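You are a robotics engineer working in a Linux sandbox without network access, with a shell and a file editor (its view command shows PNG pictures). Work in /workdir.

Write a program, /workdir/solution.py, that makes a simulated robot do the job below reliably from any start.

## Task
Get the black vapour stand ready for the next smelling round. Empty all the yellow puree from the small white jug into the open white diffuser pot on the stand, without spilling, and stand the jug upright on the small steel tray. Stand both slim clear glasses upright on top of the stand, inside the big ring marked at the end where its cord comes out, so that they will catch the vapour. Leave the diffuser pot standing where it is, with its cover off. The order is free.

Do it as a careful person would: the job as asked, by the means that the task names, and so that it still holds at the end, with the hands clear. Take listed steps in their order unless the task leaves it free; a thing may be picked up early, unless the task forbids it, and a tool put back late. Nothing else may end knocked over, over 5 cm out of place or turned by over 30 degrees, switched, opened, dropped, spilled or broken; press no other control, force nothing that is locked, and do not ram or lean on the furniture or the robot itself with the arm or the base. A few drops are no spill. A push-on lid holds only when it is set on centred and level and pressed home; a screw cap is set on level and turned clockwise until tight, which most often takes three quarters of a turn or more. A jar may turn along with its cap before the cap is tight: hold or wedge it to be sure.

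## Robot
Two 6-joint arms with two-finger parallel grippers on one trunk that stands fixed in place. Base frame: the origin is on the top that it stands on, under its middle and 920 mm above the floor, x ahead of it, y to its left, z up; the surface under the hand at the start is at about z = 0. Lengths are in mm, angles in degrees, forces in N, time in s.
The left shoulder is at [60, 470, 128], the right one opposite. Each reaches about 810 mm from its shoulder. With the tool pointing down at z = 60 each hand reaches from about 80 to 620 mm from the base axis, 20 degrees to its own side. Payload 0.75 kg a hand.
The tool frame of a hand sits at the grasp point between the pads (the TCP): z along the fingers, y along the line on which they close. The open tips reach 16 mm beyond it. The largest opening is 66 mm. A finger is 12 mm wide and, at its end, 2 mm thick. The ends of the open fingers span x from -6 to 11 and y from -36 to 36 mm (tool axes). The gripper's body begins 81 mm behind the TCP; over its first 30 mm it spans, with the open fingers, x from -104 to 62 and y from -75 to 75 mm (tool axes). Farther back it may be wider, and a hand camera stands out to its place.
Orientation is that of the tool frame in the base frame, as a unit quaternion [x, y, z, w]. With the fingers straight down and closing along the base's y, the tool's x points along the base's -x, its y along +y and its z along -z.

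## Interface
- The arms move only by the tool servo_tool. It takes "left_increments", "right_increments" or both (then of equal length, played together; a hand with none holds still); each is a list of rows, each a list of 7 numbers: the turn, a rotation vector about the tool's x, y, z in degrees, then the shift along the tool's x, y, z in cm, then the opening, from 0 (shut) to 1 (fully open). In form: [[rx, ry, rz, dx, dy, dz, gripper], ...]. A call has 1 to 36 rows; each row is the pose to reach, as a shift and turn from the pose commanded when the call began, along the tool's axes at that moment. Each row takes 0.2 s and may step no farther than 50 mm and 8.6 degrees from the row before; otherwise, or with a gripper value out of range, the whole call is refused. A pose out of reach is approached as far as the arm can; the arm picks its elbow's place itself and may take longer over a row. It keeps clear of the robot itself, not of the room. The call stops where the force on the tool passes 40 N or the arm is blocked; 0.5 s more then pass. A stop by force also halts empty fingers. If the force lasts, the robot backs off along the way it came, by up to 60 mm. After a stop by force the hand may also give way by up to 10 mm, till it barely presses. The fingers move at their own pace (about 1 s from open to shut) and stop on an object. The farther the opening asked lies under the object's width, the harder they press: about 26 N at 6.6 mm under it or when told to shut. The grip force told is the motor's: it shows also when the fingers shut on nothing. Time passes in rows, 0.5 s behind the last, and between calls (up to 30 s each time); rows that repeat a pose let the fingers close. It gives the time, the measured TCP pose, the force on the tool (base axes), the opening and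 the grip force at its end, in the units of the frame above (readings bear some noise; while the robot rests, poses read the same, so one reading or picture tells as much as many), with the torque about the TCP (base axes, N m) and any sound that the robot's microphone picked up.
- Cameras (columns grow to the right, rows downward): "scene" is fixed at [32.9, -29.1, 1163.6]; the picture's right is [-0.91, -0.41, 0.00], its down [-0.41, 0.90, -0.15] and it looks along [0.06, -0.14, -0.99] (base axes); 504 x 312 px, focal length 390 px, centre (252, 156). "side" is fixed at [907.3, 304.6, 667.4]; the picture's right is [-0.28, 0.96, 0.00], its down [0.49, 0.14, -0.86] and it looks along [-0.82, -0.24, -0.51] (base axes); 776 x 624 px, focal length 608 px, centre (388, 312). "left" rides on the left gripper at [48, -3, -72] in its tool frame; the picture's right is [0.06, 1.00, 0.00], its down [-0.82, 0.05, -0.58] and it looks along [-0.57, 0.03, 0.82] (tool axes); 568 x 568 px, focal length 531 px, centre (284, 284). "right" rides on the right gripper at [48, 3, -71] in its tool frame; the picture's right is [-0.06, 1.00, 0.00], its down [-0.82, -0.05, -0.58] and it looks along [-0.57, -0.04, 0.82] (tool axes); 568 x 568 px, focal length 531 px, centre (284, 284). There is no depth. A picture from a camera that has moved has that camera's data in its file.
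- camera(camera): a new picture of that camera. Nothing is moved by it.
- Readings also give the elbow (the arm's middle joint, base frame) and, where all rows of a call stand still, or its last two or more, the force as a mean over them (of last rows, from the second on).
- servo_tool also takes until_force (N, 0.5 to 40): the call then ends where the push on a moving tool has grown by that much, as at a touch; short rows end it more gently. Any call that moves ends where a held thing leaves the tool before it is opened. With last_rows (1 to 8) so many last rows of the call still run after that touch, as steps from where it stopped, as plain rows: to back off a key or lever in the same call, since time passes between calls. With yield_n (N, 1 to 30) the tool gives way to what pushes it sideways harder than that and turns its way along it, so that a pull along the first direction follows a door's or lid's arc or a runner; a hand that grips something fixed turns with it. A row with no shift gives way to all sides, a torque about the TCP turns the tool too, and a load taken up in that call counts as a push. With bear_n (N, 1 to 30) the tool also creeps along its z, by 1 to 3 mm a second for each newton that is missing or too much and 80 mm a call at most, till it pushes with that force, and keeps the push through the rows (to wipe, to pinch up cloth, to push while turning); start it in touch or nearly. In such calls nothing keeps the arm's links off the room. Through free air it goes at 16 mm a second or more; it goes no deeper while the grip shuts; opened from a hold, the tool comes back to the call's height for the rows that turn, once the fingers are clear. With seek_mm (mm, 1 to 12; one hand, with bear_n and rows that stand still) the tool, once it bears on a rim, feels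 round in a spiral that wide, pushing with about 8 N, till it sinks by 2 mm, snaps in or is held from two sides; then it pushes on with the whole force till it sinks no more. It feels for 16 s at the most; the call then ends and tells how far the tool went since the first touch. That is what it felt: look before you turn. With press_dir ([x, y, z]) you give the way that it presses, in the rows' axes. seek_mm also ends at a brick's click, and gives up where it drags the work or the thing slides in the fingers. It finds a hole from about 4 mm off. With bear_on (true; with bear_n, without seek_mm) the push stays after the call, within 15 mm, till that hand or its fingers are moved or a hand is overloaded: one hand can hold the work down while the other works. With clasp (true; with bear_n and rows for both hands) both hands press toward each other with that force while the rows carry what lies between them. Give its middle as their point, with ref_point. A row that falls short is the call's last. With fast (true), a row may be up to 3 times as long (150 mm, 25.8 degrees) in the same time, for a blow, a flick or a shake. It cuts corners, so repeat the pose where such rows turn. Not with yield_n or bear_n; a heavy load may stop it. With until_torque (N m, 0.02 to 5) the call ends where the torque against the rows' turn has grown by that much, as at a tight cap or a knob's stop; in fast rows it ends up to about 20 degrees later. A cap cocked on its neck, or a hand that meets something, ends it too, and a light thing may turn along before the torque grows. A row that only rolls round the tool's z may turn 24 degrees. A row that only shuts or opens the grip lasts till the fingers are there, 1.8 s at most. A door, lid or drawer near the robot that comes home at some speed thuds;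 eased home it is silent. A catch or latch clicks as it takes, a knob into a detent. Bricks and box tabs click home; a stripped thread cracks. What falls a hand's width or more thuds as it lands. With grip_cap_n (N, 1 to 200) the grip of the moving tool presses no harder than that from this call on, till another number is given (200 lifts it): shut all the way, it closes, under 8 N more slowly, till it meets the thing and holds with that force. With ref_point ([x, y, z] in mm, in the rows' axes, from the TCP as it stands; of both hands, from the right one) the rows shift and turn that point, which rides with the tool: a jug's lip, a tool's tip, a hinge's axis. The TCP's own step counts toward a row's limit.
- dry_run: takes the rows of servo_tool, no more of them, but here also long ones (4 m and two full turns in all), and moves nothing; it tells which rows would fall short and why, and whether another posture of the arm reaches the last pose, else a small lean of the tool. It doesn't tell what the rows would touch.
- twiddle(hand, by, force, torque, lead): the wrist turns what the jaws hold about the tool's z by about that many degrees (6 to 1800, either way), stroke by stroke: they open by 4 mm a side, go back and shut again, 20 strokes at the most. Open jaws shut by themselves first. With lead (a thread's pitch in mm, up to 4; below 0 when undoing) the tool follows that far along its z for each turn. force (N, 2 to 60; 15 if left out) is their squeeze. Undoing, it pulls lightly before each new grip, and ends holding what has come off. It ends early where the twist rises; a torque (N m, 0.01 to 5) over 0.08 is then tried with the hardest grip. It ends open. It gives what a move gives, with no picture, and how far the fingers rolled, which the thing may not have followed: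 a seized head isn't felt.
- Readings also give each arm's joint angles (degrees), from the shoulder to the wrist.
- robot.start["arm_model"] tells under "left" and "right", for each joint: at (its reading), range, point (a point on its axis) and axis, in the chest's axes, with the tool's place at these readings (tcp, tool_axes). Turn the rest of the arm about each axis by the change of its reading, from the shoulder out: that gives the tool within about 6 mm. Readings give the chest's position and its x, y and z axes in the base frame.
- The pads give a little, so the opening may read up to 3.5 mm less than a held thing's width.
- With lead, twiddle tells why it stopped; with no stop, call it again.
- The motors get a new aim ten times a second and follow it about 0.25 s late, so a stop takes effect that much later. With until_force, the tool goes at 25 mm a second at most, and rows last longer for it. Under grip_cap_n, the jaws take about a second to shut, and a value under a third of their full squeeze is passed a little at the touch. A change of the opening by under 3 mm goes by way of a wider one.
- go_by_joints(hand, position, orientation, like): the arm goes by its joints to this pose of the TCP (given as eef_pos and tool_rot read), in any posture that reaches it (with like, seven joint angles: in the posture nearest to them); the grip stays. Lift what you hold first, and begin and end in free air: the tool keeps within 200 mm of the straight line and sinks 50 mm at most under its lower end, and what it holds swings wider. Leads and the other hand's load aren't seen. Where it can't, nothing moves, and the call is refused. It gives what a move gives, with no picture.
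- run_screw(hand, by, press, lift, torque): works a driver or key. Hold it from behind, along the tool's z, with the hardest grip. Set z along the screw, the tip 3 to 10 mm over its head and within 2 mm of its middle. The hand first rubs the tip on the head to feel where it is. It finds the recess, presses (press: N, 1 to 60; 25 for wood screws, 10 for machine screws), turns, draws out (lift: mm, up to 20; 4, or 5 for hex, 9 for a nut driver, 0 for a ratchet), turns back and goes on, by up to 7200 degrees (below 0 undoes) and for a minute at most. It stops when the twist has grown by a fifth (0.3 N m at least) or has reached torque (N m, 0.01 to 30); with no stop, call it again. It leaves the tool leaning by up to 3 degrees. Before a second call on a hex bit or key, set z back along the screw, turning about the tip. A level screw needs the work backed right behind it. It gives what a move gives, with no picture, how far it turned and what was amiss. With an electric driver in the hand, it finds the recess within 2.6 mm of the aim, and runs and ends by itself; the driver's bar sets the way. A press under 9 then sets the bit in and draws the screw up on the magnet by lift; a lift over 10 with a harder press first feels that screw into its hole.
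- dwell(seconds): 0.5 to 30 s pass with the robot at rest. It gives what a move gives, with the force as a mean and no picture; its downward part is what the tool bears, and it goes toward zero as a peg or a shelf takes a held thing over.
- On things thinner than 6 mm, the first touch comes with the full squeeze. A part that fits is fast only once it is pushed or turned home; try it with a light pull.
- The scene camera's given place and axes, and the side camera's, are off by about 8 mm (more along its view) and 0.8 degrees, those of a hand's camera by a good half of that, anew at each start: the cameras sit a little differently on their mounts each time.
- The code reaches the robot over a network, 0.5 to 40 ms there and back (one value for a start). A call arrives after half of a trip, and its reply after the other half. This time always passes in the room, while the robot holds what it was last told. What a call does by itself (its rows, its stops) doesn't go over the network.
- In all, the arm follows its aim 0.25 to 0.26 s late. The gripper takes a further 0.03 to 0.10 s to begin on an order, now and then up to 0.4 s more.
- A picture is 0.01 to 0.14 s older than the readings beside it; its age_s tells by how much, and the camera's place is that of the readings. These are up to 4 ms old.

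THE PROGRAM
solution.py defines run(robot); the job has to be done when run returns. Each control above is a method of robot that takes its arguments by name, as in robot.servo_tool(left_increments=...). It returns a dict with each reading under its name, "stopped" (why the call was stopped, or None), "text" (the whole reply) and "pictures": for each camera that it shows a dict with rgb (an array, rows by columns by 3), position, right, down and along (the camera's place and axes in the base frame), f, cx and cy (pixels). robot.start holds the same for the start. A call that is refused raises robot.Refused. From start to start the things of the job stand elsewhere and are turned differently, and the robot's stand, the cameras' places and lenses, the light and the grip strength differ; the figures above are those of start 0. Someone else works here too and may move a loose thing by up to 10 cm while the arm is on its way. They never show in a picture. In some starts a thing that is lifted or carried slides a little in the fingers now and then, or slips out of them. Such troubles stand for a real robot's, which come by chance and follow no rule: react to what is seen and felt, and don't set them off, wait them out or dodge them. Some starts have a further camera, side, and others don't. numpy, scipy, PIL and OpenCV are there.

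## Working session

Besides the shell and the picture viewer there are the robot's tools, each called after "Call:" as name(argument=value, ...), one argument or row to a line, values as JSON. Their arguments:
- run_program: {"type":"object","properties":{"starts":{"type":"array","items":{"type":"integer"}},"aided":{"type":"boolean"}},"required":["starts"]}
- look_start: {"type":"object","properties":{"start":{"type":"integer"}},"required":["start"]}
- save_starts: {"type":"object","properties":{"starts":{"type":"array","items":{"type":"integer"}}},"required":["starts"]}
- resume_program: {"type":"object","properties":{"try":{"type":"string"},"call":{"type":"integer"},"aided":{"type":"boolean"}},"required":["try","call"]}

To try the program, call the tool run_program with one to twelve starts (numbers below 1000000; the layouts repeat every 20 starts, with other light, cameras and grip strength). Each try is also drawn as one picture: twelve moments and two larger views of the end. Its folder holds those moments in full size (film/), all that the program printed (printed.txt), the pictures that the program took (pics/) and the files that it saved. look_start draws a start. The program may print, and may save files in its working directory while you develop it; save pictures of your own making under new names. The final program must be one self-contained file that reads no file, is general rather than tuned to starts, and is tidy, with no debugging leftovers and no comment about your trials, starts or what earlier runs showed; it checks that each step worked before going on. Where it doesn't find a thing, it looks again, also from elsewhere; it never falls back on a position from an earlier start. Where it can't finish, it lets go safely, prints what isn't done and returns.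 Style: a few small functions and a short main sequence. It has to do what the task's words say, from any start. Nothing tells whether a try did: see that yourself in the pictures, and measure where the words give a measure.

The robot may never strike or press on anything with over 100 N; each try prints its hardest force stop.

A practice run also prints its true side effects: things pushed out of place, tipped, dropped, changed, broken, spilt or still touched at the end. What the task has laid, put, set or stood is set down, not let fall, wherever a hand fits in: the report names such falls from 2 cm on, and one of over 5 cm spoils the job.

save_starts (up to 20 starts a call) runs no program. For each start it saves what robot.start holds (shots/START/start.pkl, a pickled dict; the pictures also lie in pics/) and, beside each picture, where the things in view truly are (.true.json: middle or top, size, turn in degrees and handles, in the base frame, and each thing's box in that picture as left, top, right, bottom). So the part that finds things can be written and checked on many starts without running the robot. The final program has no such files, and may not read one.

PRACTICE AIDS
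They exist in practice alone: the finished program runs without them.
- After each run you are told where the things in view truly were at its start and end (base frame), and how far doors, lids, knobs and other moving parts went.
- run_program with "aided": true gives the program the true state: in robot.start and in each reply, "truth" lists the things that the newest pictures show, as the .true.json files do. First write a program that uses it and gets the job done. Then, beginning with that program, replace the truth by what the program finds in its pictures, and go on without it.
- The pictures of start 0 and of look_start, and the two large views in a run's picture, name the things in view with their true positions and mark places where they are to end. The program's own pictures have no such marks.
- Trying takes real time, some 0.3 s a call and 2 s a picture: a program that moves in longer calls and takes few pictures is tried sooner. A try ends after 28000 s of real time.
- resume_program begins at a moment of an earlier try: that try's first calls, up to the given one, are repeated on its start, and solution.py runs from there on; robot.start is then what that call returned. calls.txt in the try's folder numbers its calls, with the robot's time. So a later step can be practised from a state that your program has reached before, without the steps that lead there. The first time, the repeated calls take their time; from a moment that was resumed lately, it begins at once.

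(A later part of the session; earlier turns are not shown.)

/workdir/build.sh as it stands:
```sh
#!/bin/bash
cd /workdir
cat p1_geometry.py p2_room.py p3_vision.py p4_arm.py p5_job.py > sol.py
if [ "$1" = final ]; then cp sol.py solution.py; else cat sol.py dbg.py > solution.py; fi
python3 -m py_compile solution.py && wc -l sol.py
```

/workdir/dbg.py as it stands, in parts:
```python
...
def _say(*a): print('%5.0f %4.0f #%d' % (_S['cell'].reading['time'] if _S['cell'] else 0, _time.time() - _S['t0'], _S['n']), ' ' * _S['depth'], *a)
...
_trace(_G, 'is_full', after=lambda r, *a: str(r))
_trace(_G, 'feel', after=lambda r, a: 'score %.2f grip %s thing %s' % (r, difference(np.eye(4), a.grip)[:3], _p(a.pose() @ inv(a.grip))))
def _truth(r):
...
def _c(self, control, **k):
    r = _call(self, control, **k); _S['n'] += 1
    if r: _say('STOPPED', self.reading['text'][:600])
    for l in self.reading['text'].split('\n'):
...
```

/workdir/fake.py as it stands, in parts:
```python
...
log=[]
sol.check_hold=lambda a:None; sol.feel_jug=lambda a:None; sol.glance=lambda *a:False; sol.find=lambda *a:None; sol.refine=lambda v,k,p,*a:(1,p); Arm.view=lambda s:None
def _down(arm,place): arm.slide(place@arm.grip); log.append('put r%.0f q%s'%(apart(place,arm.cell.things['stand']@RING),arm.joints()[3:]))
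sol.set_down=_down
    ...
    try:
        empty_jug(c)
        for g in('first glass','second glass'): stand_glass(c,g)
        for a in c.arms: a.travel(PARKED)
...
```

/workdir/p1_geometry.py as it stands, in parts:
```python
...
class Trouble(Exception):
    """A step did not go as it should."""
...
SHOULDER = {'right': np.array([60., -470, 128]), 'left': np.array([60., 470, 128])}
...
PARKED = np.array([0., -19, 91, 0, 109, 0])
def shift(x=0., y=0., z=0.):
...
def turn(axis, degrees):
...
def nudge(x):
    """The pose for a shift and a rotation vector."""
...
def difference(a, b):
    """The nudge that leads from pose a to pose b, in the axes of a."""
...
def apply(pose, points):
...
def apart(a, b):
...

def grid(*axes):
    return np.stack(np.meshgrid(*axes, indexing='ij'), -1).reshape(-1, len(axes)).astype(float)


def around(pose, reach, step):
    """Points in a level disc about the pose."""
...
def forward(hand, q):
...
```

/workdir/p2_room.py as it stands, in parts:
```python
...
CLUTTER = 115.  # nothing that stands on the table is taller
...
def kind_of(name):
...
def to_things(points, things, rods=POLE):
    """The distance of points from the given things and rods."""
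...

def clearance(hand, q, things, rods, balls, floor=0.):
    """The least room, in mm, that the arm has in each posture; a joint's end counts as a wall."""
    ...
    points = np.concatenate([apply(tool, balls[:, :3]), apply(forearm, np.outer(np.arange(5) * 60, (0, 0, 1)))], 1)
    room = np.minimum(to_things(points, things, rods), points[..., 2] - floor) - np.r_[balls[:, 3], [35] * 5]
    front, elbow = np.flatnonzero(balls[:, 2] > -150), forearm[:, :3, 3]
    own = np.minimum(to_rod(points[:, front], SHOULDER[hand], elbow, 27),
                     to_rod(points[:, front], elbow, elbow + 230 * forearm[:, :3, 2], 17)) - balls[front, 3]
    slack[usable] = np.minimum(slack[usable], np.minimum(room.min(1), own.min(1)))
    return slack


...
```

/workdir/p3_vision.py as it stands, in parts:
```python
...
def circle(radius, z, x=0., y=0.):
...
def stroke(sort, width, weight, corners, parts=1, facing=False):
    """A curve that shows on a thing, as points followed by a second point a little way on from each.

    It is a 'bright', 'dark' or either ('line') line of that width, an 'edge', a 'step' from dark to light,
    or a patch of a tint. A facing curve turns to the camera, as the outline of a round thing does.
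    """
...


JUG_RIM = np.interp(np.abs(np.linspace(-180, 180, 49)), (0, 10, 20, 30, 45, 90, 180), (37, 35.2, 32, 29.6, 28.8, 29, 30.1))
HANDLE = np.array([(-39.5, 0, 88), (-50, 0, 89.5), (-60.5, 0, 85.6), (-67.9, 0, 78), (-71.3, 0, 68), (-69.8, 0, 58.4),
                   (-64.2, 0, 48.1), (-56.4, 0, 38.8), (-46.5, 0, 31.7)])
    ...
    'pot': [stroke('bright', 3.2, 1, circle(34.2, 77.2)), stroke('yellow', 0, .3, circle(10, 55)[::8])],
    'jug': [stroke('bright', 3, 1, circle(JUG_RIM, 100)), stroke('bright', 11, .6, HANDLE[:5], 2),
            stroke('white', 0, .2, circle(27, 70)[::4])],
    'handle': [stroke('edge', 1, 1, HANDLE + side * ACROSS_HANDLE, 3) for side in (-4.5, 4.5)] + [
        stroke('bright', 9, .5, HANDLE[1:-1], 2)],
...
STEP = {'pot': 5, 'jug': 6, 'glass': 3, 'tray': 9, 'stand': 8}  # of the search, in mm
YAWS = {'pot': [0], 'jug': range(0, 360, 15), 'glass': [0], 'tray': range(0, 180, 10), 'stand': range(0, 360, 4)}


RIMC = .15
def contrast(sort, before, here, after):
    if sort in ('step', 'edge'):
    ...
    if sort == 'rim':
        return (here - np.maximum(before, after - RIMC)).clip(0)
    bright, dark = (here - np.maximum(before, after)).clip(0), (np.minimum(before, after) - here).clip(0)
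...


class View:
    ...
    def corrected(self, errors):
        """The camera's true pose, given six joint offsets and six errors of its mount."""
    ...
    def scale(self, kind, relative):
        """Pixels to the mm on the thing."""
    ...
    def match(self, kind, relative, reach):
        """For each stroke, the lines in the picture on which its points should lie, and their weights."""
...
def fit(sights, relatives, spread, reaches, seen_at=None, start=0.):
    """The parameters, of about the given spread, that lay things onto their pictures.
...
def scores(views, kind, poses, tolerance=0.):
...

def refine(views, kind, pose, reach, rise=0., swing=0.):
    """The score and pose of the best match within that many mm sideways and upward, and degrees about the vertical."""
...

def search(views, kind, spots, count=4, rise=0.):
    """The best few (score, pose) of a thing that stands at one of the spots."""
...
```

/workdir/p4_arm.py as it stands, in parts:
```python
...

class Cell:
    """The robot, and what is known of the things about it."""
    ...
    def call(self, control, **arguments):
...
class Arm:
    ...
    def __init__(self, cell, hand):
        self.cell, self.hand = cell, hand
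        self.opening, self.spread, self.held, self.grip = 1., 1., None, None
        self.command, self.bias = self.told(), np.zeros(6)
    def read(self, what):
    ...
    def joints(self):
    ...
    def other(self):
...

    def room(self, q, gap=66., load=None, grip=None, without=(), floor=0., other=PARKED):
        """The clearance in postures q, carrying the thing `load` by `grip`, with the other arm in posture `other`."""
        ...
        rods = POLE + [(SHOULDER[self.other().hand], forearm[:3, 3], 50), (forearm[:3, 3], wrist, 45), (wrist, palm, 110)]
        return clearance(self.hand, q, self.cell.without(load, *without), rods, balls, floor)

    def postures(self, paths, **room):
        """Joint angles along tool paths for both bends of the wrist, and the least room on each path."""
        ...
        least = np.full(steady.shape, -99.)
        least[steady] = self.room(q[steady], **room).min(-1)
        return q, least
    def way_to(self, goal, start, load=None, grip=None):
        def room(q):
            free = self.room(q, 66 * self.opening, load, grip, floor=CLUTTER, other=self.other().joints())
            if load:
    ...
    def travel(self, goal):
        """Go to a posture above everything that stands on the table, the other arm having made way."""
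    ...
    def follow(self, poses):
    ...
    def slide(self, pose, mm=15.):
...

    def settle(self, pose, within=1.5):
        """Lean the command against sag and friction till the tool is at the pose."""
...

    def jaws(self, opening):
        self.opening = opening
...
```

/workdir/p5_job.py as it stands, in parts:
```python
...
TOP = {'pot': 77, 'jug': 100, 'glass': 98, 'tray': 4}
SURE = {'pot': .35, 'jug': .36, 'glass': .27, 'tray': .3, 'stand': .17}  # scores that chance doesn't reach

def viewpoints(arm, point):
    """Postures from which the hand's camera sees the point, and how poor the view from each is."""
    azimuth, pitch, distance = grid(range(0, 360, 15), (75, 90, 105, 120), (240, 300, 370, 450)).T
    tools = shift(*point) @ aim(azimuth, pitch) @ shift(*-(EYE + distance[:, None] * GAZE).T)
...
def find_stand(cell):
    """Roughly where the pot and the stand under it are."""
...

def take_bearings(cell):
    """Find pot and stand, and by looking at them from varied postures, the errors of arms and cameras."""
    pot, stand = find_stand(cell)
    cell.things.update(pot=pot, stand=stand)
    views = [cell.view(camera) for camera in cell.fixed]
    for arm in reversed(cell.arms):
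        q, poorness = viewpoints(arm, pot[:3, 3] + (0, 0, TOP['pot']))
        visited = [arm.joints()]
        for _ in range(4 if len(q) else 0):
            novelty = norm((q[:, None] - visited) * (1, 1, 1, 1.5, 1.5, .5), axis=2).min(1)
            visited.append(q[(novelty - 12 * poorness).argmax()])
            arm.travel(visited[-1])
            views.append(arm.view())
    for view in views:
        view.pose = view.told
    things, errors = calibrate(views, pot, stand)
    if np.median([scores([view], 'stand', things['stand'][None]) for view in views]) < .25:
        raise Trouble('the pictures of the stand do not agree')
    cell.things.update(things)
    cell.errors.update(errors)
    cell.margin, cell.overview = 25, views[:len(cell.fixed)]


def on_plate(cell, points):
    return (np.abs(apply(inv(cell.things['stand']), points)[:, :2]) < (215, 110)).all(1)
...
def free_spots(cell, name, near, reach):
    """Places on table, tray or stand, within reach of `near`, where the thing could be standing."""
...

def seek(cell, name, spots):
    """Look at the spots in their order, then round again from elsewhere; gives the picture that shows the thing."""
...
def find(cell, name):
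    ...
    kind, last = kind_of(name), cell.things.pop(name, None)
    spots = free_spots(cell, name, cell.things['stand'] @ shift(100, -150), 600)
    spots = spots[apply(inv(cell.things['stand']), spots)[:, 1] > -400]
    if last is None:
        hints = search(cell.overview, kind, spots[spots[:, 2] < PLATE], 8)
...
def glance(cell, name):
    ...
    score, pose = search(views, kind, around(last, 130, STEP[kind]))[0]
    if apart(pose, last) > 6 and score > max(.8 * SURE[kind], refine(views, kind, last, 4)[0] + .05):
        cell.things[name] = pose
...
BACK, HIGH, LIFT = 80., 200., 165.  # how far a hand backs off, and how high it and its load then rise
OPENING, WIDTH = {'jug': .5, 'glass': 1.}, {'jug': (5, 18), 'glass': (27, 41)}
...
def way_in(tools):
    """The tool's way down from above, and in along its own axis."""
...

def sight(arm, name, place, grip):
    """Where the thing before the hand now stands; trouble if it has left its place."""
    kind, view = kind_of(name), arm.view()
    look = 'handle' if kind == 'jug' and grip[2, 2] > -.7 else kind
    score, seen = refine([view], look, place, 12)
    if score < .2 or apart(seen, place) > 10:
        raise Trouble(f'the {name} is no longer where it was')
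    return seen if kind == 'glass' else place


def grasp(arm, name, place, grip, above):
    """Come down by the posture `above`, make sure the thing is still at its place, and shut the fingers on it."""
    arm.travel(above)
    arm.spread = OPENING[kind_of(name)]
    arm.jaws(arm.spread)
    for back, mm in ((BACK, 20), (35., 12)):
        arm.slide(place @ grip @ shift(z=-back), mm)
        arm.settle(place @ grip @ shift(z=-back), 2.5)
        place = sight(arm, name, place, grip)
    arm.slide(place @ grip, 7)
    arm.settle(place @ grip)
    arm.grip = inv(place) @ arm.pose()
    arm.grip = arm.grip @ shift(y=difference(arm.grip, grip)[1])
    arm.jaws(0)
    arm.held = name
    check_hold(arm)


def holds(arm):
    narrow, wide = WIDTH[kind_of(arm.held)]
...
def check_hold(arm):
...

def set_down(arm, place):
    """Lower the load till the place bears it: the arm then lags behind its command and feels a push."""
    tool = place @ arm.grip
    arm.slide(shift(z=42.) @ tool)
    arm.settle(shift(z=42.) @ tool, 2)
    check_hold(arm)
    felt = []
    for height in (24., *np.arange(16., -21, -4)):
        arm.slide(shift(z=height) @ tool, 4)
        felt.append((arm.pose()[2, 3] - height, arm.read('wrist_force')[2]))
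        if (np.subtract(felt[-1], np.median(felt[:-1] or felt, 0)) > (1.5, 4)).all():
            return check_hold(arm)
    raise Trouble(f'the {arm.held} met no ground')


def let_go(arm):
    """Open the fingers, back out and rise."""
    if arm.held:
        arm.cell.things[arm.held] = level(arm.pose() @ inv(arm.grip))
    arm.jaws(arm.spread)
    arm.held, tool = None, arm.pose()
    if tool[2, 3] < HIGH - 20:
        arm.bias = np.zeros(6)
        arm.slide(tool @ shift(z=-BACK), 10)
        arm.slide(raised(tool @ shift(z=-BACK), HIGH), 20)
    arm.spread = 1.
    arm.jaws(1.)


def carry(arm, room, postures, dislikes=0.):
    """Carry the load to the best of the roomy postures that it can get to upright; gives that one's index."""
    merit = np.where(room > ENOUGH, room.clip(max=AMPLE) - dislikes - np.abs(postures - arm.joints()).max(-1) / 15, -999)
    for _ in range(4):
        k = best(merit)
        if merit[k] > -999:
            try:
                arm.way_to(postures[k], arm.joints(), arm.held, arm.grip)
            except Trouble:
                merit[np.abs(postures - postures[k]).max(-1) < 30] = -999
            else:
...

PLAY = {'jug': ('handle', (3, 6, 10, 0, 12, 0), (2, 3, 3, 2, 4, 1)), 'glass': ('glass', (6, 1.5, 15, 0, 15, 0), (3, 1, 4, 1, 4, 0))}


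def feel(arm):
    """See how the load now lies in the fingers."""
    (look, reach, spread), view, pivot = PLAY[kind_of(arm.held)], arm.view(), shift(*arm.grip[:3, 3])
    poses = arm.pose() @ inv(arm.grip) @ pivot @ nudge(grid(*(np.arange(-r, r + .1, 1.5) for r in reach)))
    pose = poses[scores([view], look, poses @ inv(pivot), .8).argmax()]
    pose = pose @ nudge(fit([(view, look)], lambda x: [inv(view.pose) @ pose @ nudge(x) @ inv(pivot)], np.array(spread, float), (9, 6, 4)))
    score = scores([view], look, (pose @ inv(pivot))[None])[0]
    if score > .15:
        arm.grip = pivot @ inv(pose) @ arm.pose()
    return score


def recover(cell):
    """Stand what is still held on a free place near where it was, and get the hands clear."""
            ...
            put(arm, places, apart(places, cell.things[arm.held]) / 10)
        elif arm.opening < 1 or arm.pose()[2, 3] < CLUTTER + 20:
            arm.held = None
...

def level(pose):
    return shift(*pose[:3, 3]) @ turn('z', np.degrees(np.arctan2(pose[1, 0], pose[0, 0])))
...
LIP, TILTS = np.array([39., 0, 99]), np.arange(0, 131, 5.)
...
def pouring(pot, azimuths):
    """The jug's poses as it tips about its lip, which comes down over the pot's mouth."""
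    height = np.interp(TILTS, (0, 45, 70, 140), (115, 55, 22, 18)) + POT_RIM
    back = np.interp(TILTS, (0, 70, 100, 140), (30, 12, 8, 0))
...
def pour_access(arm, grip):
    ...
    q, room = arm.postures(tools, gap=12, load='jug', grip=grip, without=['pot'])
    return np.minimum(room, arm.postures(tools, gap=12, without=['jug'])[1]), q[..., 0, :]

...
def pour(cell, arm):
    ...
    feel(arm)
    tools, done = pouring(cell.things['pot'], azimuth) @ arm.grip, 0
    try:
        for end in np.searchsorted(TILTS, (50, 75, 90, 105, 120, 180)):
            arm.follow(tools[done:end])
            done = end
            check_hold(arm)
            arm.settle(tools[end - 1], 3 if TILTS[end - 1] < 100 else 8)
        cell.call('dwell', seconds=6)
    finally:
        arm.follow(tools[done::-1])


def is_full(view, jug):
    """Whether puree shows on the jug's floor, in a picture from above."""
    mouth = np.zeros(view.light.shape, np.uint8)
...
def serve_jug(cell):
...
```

```bash
cd /workdir && python3 - <<'EOF'
def edit(path):
    global s
    s = open(path).read()
def save(path): open(path,'w').write(s)
def sub(a, b, new):
    global s
    i = s.index(a); j = s.index(b, i) if b else len(s)
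    s = s[:i] + new + s[j:]
def rep(a, b):
    global s
    assert a in s, a
    s = s.replace(a, b)

edit('p2_room.py')
rep("def clearance(hand, q, things, rods, balls, floor=0.):", "def clearance(hand, q, things, rods, balls, floor=0., sag=0.):")
rep("    room = np.minimum(to_things(points, things, rods), points[..., 2] - floor)", "    room = np.minimum(to_things(points - (0, 0, sag), things, rods), points[..., 2] - floor)")
rep("balls[:, 2] > -150", "balls[:, 2] > -120")
rep("np.minimum(room.min(1), own.min(1))", "np.minimum(room.min(1), 1.5 * own.min(1))")
save('p2_room.py')

edit('p3_vision.py')
rep("RIMC = .15\n", ""); rep("after - RIMC", "after - .25")
sub("    'jug': [stroke(", "    'handle'", """    'jug': [stroke('rim', 3, 1, circle(JUG_RIM, 100)), stroke('bright', 11, .3, HANDLE[:5], 2),
            stroke('white', 0, .1, circle(27, 70)[::4])],
""")
rep("""    It is a 'bright', 'dark' or either ('line') line of that width, an 'edge', a 'step' from dark to light,
    or a patch of a tint.""", """    It is a 'bright', 'dark' or either ('line') line of that width, a 'rim' round something darker, an 'edge',
    a 'step' from dark to light, or a patch of a tint.""")
sub("def refine(", "def search(", '''def refine(views, kind, pose, reach, pivot=np.eye(4)):
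    """The score and pose of the best match within `reach`: mm along and degrees about the thing's axes at the pivot."""
    def moved(x):
        return pose @ pivot @ nudge(x) @ inv(pivot)

    counts = np.minimum(np.ceil(np.divide(reach, 1.5)), (8, 8, 8, 6, 6, 4)).astype(int)
    poses = moved(grid(*(np.linspace(-r, r, 2 * n + 1) for r, n in zip(reach, counts))))
    pose = poses[scores(views, kind, poses, max(.8, max(reach[:2]) / 11)).argmax()]
    pixels = max(2., 1.5 * max(view.scale(kind, inv(view.pose) @ pose) for view in views))
    pose = moved(fit([(view, kind) for view in views], lambda x: [inv(view.pose) @ moved(x) for view in views],
                     np.minimum(reach, (5., 5, 10, 5, 5, 5)), (1.5 * pixels, pixels)))
    return scores(views, kind, pose[None])[0], pose


''')
sub("def search(", None, '''def search(views, kind, spots, count=4, rise=0., yaw=None):
    """The best few (score, pose) of a thing that stands at one of the spots."""
    step, swing = STEP[kind], TURN[kind]
    yaws = np.arange(0, 180 if kind == 'tray' else 360, swing or 360) if yaw is None else [yaw]
    rough = np.array([scores(views, kind, shift(*spots.T) @ turn('z', yaw), .6 * step) for yaw in yaws])
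    promise, found = rough.max(0), []
    for _ in range(count):
        k = promise.argmax()
        promise[norm(spots - spots[k], axis=1) < 4 * step] = -1
        found.append(refine(views, kind, shift(*spots[k]) @ turn('z', yaws[rough[:, k].argmax()]), (step, step, rise, 0, 0, swing)))
    return sorted(found, key=lambda match: -match[0])


def calibrate(views, marks, things):
    """The poses of the things and each camera's errors, from views of the fingers, the stand and each view's marks."""
    cameras = sorted({view.camera for view in views})
    hand_spread, fixed_spread = [2, 2, 2, 4, 4, 4, 3, 3, 6, .3, .3, .3], [0] * 6 + [6, 6, 12, .6, .6, .6]
    spread = np.concatenate([[20, 20, 0, 0, 0, 5]] * len(things) + [hand_spread if c in SHOULDER else fixed_spread for c in cameras])
    sights, seen_at = [], []

    def unpack(x):
        moves, errors = np.split(x[..., :6 * len(things)], len(things), -1), np.split(x[..., 6 * len(things):], len(cameras), -1)
        return {name: things[name] @ nudge(move) for name, move in zip(things, moves)}, dict(zip(cameras, errors))

    def relatives(x):
        poses, errors = unpack(x)
        return [inv(view.told @ nudge(errors[view.camera][..., 6:])) @ forward(view.camera, view.motors) if kind == 'fingers'
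                else inv(view.corrected(errors[view.camera])) @ poses[kind] for view, kind in sights]

    def note(view, kind, least, score, pose):
        if score > least:
            sights.append((view, kind))
            seen_at.append(inv(view.pose) @ pose)

    for view, names in zip(views, marks):
        view.pose, heights = view.told, (0,) if view.motors is None else (-30, -15, 0, 15, 30)
        for name in names:
            spots = np.vstack([around(shift(z=z) @ things[name], 100, STEP[name]) for z in heights])
            note(view, name, .36, *search([view], name, spots, 3, max(heights) / 3, heading(things[name]))[0])
        if view.motors is not None:
            note(view, 'fingers', .4, *refine([view], 'fingers', forward(view.camera, view.motors), (12, 12, 14, 0, 0, 0)))
        view.maps.clear()
    marked, x = [sight for sight in sights if sight[1] != 'fingers'], fit(sights, relatives, spread, (6, 4), seen_at)
    (poses, errors), seen_at = unpack(x), relatives(x)
    for view in views:
        view.pose = view.corrected(errors[view.camera])
        note(view, 'stand', .12, *refine([view], 'stand', poses['stand'], (20, 20, 0, 0, 0, 3)))
        view.maps.clear()
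    poses, errors = unpack(fit(sights, relatives, spread, (8, 6, 4, 2), seen_at, x))
    for view in views:
        view.pose = view.corrected(errors[view.camera])
    agreeing = [view.camera for view, kind in marked if view.score(kind, poses[kind][None], 0) > .3]
    if len(agreeing) < len(marked) - 1 or min(map(agreeing.count, SHOULDER)) < 3:
        raise Trouble('the pictures of the pot and the jug do not agree')
    return poses, errors

''')
rep("YAWS = {'pot': [0], 'jug': range(0, 360, 15), 'glass': [0], 'tray': range(0, 180, 10), 'stand': range(0, 360, 4)}",
    "TURN = {'pot': 0, 'jug': 15, 'glass': 0, 'tray': 10, 'stand': 4}  # and in degrees")
save('p3_vision.py')

edit('p1_geometry.py')
rep("def grid(", '''def heading(pose):
    return np.degrees(np.arctan2(pose[1, 0], pose[0, 0]))


def grid(''')
save('p1_geometry.py')

edit('p4_arm.py')
rep("without=(), floor=0., other=PARKED):", "without=(), other=PARKED, **margins):")
rep("rods, balls, floor)", "rods, balls, **margins)")
rep("least[steady] = self.room(q[steady], **room).min(-1)", "least[steady] = np.minimum(self.room(q[steady], **room), q[steady][..., 2] - STRETCHED).min(-1)")
rep("floor=CLUTTER, other=self.other().joints())", "other=self.other().joints(), floor=CLUTTER, sag=12)")
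rep("class Cell:", "STRETCHED = 30.  # the elbow's angle at which the soft arm is of no more use for fine work\n\n\nclass Cell:")
sub("    def settle(", "    def jaws(", '''    def error(self, pose):
        """The shift and the turn, in base axes, from the tool to the pose."""
        return difference(self.pose(), pose).reshape(2, 3) @ self.pose()[:3, :3].T

    def settle(self, pose, within=1.5):
        """Lean the command against sag and friction till the tool is at the pose."""
        for _ in range(5):
            error = self.error(pose)
            if norm(error, axis=1).max() < within:
                return
            if error[0, 2] < -3 and self.read('wrist_force')[2] > 17:
                raise Trouble(f'the {self.hand} hand has met something')
            self.bias = self.bias + .7 * error.ravel().clip(-15, 15)
            self.slide(pose)

''')
rep("self.opening, self.spread, self.held, self.grip = 1., 1., None, None", "self.opening, self.held, self.grip, self.errand = 1., None, None, None")
save('p4_arm.py')

edit('p5_job.py')
rep("'jug': .36, 'glass': .27", "'jug': .4, 'glass': .27")
rep("(75, 90, 105, 120), (240, 300, 370, 450)", "(60, 75, 90, 105, 120), (240, 300, 370, 450)")
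sub("def take_bearings(", "def on_plate(", '''def take_bearings(cell):
    """Find the pot and the stand, and by looking at pot and jug from varied postures, the errors of arms and cameras."""
    cell.things['pot'], cell.things['stand'] = find_stand(cell)
    views = [cell.view(camera) for camera in cell.fixed]
    rough = {'pot': cell.things['pot'], 'stand': cell.things['stand'], 'jug': search(views, 'jug', table_spots(cell, 'jug'))[0][1]}
    marks = [('pot', 'jug')] * len(views)
    for arm in reversed(cell.arms):
        visited = [arm.joints()]
        for name in ('pot', 'pot', 'pot', 'pot', 'jug', 'jug'):
            q, poorness = viewpoints(arm, rough[name][:3, 3] + (0, 0, TOP[name]))
            if len(q):
                novelty = norm((q[:, None] - visited) * (1, 1, 1, 1.5, 1.5, .3), axis=2).min(1)
                visited.append(q[(novelty - 14 * poorness + cell.random.normal(0, 5, len(q))).argmax()])
                arm.travel(visited[-1])
                views.append(arm.view())
                marks.append([name])
    poses, errors = calibrate(views, marks, rough)
    cell.things.update(pot=poses['pot'], stand=poses['stand'])
    cell.errors.update(errors)
    cell.margin, cell.overview = 25, views[:len(cell.fixed)]


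''')
sub("def seek(", "def seek(", '''def table_spots(cell, name):
    """The free spots on the robot's side of the table."""
    spots = free_spots(cell, name, cell.things['stand'] @ shift(100, -150), 600)
    return spots[apply(inv(cell.things['stand']), spots)[:, 1] > -400]


''')
rep("""    spots = free_spots(cell, name, cell.things['stand'] @ shift(100, -150), 600)
    spots = spots[apply(inv(cell.things['stand']), spots)[:, 1] > -400]
    if last is None:""", """    spots = table_spots(cell, name)
    if last is None:""")
rep("refine(views, kind, last, 4)", "refine(views, kind, last, (4, 4, 0, 0, 0, 0))")
sub("def sight(", "def holds(", '''def sight(arm, name, place, grip):
    """Where the thing before the hand now stands; trouble if it has left its place."""
    from_side = name == 'jug' and grip[2, 2] > -.7
    look, reach = ('handle', (12, 0, 9, 0, 0, 0)) if from_side else (kind_of(name), (12, 12, 0, 0, 0, 0))
    score, seen = refine([arm.view()], look, place, reach)
    if score < .7 * SURE[look] or apart(seen, place) > 10:
        raise Trouble(f'the {name} is no longer where it was')
    return seen


def grasp(arm, name, place, grip, above):
    """Come down by the posture `above`, make sure the thing is still at its place, and shut the fingers on it."""
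    arm.travel(above)
    arm.errand = name, place @ grip
    arm.jaws(OPENING[kind_of(name)])
    for back, mm in ((BACK, 20), (35., 12)):
        arm.slide(place @ grip @ shift(z=-back), mm)
        arm.settle(place @ grip @ shift(z=-back), 3)
        place = sight(arm, name, place, grip)
    arm.slide(place @ grip, 7)
    arm.settle(place @ grip, 2)
    arm.grip = inv(place) @ arm.pose()
    arm.grip = arm.grip @ shift(y=difference(arm.grip, grip)[1])
    arm.jaws(0)
    arm.held = name
    check_hold(arm)


''')
rep("'tray': .3, 'stand': .17}", "'tray': .3, 'stand': .17, 'handle': .35}")
sub("def set_down(", "def carry(", '''def set_down(arm, place):
    """Lower the load till the place bears it: the hand then stops sinking and feels a push."""
    tool, level = place @ arm.grip, 48.
    arm.errand = arm.held, tool
    arm.slide(shift(z=level) @ tool)
    check_hold(arm)
    free = arm.read('wrist_force')[2]
    for _ in range(25):
        error = arm.error(tool)
        height, step = -error[0, 2], np.clip(-error[0, 2] - 13, 4, 12)
        if height < -16:
            break
        if height > 16:
            free = max(free, arm.read('wrist_force')[2])
        if height > 5:
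            arm.bias[:2] += .5 * error[0, :2].clip(-6, 6)
        level -= step
        arm.slide(shift(z=level) @ tool, 3)
        if arm.read('wrist_force')[2] > free + 4 and height + arm.error(tool)[0, 2] < .75 * step:
            return check_hold(arm)
    raise Trouble(f'the {arm.held} met no ground')


def let_go(arm):
    """Open the fingers, back out the way they came and rise."""
    name, tool = arm.errand
    if arm.held:
        place = arm.pose() @ inv(arm.grip)
        arm.cell.things[name], tool = shift(*place[:3, 3]) @ turn('z', heading(place)), arm.pose()
    arm.jaws(OPENING[kind_of(name)])
    arm.held, arm.errand, arm.bias, way = None, None, np.zeros(6), way_in(tool)
    if arm.pose()[2, 3] < way[0, 2, 3] - 15:
        arm.slide(way[2], 10)
        arm.slide(way[0], 20)
        arm.settle(way[0], 10)
    arm.jaws(1.)


''')
sub("PLAY = {", "def recover(", '''def feel(arm):
    """See how the load now lies in the fingers: by the hand's camera, and the jug's swing by the fixed ones."""
    pose, pivot = arm.pose() @ inv(arm.grip), shift(*arm.grip[:3, 3])
    looks = [([arm.view()], 'glass', (6, 1, 12, 0, 12, 0))] if arm.held != 'jug' else [
        ([arm.view()], 'handle', (3, 0, 12, 0, 12, 0)), ([arm.cell.view(c) for c in arm.cell.fixed], 'jug', (4, 6, 0, 0, 0, 16))]
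    for views, look, reach in looks:
        score, seen = refine(views, look, pose, reach, pivot)
        if score > .7 * SURE[look]:
            pose = seen
    arm.grip = inv(pose) @ arm.pose()


''')
rep("        elif arm.opening < 1 or arm.pose()[2, 3] < CLUTTER + 20:", "        elif arm.errand:")
sub("def level(", "# -----", "\n") if "def level(" in s else None
rep("(115, 55, 22, 18)", "(115, 58, 27, 22)")
rep("""    return np.minimum(room, arm.postures(tools, gap=12, without=['jug'])[1]), q[..., 0, :]""",
    """    room = np.minimum(room, arm.postures(tools, gap=12, without=['jug'])[1])
    return np.fmin(room, (q[..., 2].min(-1) - STRETCHED) / 2), q[..., 0, :]""")
sub("    tools, done = pouring(", "def is_full(", '''    tools, done = pouring(cell.things['pot'], azimuth) @ arm.grip, 0
    try:
        for end in np.searchsorted(TILTS, (35, 55, *range(65, 140, 10))):
            arm.follow(tools[done:end])
            done = end
            check_hold(arm)
            arm.settle(tools[end - 1], 5)
        cell.call('dwell', seconds=6)
    finally:
        arm.bias[2] = max(arm.bias[2], 0) + 15
        arm.follow(tools[done::-1])


''')
save('p5_job.py')
edit('dbg.py')
rep("""after=lambda r, a: 'score %.2f grip %s thing %s' % (r, difference""", """after=lambda r, a: 'grip %s thing %s' % (difference""")
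rep("_say('STOPPED', self.reading['text'][:600])", "_say('STOPPED', r, '|', self.reading['left_wrist_force'], self.reading['right_wrist_force'])")
save('dbg.py')
edit('fake.py')
rep("sol.feel_jug=lambda a:None", "sol.feel=lambda a:None; sol.sight=lambda a,n,p,g:p; sol.is_full=lambda *a:True; sol.holds=lambda a:True")
rep("def _down(arm,place): arm.slide", "def _down(arm,place): arm.errand=arm.held,place@arm.grip; arm.slide")
rep("empty_jug(c)", "serve_jug(c)"); rep("stand_glass(c,g)", "serve_glass(c,g)")
save('fake.py')
EOF
./build.sh; OMP_NUM_THREADS=1 python3 fake.py 'range(20)' | sed -E 's/ +/ /g' | cut -c1-250
```

```text
1128 sol.py
0 | r jug p90 c71 q[ 0. 61. -101.] | r jug p30 c39 q[ 81. 60. -148.] put r234 q[-93. -56. 36.] | r fir p90 c20 q[-0. 64. 87.] put r50 q[ 0. 85. 63.] | l sec p75 c44 q[-4. 43. 13.] put r72 q[ 2. 69. -8.] calls 93 7s
1 | r jug p30 c49 q[ 55. 77. -148.] put r373 q[107. -65. -33.] | l fir p90 c24 q[-0. 62. 8.] put r50 q[-0. 82. -9.] | l sec p75 c55 q[ 5. 41. -15.] put r50 q[-12. 74. 53.] calls 79 5s
2 | r jug p30 c49 q[ 46. 83. -151.] put r261 q[ 125. 38. -151.] | l fir p90 c29 q[ 0. 63. -12.] put r50 q[ -0. 76. -31.] | l sec p90 c55 q[ 0. 58. 4.] put r62 q[ 0. 79. -42.] calls 76 5s
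3 | r jug p90 c71 q[-0. 61. 90.] | r jug p30 c40 q[-125. 41. 154.] put r281 q[ 109. 45. -148.] | l fir p90 c23 q[-0. 64. 5.] put r50 q[ -0. 78. -10.] | l sec p90 c55 q[ 0. 58. 6.] put r50 q[ 0. 81. 43.] calls 89 8s
4 | r jug p30 c33 q[-111. 43. 146.] put r236 q[-127. 36. 150.] | l fir p90 c10 q[ 0. 69. -53.] put r50 q[ -0. 83. -64.] | l sec p90 c36 q[-0. 62. 6.] put r50 q[ -0. 81. -17.] calls 75 11s
5 | r jug p30 c49 q[-78. 62. 147.] put r303 q[-90. 53. 140.] | l fir p90 c29 q[-0. 68. 64.] put r50 q[ 0. 83. 55.] | l sec p90 c24 q[-0. 61. 15.] put r50 q[-0. 85. 24.] calls 74 6s
6 | r jug p38 c44 q[ 29. 85. -157.] put r246 q[ 59. 65. -139.] | r fir p90 c22 q[ 0. 64. -102.] put r72 q[ 0. 85. -100.] | l sec p90 c24 q[-0. 60. 58.] put r72 q[ -0. 84. 134.] calls 76 5s
7 | l jug p90 c35 q[-0. 61. -4.] | l jug p30 c25 q[ 52. 81. -146.] put r300 q[-95. -58. 35.] | l fir p90 c21 q[-0. 60. 18.] put r50 q[ 0. 84. -21.] | l sec p90 c24 q[-0. 64. 5.] put r30 q[-0. 86. 50.] calls 104 10s
8 | r jug p38 c40 q[ 72. 55. -135.] put r258 q[-91. 33. 121.] | l fir p90 c36 q[-0. 61. 9.] put r50 q[ 0. 80. -8.] | l sec p90 c55 q[-0. 57. 6.] put r50 q[ 0. 82. 21.] calls 79 5s
9 | r jug p38 c33 q[ 23. 89. -161.] put r289 q[ 93. 36. -128.] | l fir p75 c24 q[-2. 45. 7.] put r50 q[ 7. 70. -27.] | l sec p75 c22 q[-17. 50. 73.] put r72 q[-7. 71. 29.] calls 77 5s
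10 | r jug p90 c62 q[-0. 62. 94.] | r jug p30 c49 q[-75. 64. 147.] put r246 q[ 104. 48. -147.] | l fir p90 c20 q[-0. 71. 60.] put r72 q[-0. 80. 34.] | l sec p90 c48 q[ 0. 58. -4.] put r72 q[ 0. 85. -75.] calls 88 6s
11 | r jug p30 c49 q[-62. 72. 148.] put r262 q[-73. 65. 147.] | l fir p90 c21 q[ -0. 62. 111.] put r50 q[ 0. 84. 137.] | l sec p75 c16 q[-17. 51. 73.] put r50 q[-8. 71. 31.] calls 78 5s
12 | r jug p30 c35 q[ 56. 80. -139.] put r315 q[ 89. 53. -137.] | l fir p90 c25 q[ 0. 63. -11.] put r50 q[ 0. 83. -11.] | l sec p90 c21 q[-0. 59. 45.] put r50 q[-0. 78. 79.] calls 75 4s
13 | r jug p90 c30 q[ 0. 64. -93.] | r jug p30 c25 q[-40. 89. 152.] put r348 q[-78. 62. 146.] | r fir p90 c32 q[ 0. 59. 1.] put r50 q[ 0. 74. -38.] | r sec p90 c20 q[-0. 64. 87.] put r50 q[ 0. 79. 58.] calls 97 7s
14 | r jug p30 c49 q[ 59. 74. -149.] put r269 q[ 70. 66. -147.] | l fir p90 c22 q[ -0. 61. 137.] put r50 q[ -0. 82. 149.] | l sec p90 c54 q[ 0. 58. -9.] put r72 q[-0. 81. 57.] calls 74 3s
15 | r jug p30 c49 q[-60. 74. 146.] put r272 q[-69. 67. 147.] | l fir p90 c17 q[-0. 62. 57.] put r50 q[-0. 82. 73.] | l sec p75 c42 q[-1. 42. 4.] put r50 q[ 11. 73. -49.] calls 78 5s
16 | r jug p22 c29 q[ 116. 55. -156.] put r246 q[ 28. -46. -12.] | l fir p90 c23 q[-0. 63. 7.] put r50 q[ 0. 79. -7.] | l sec p90 c28 q[-0. 57. 53.] put r50 q[-0. 83. 3.] calls 77 3s
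17 | r jug p30 c44 q[ 117. 43. -151.] put r210 q[ 126. 34. -148.] | l fir p90 c23 q[-0. 64. 87.] put r50 q[-0. 76. 71.] | l sec p90 c22 q[-0. 58. 15.] put r72 q[ -0. 83. -47.] calls 74 3s
18 | r jug p30 c49 q[ 95. 53. -146.] put r343 q[ 76. -47. -34.] | l fir p90 c31 q[ 0. 70. -100.] put r50 q[ 0. 80. -75.] | l sec p90 c55 q[ 0. 58. -5.] put r72 q[-0. 79. 37.] calls 71 3s
19 | r jug p30 c49 q[-54. 80. 145.] put r295 q[-91. 54. 143.] | r fir p90 c28 q[ -0. 67. 125.] put r62 q[ -0. 85. 133.] | l sec p90 c26 q[-0. 65. 86.] put r50 q[ -0. 84. 157.] calls 78 5s
```

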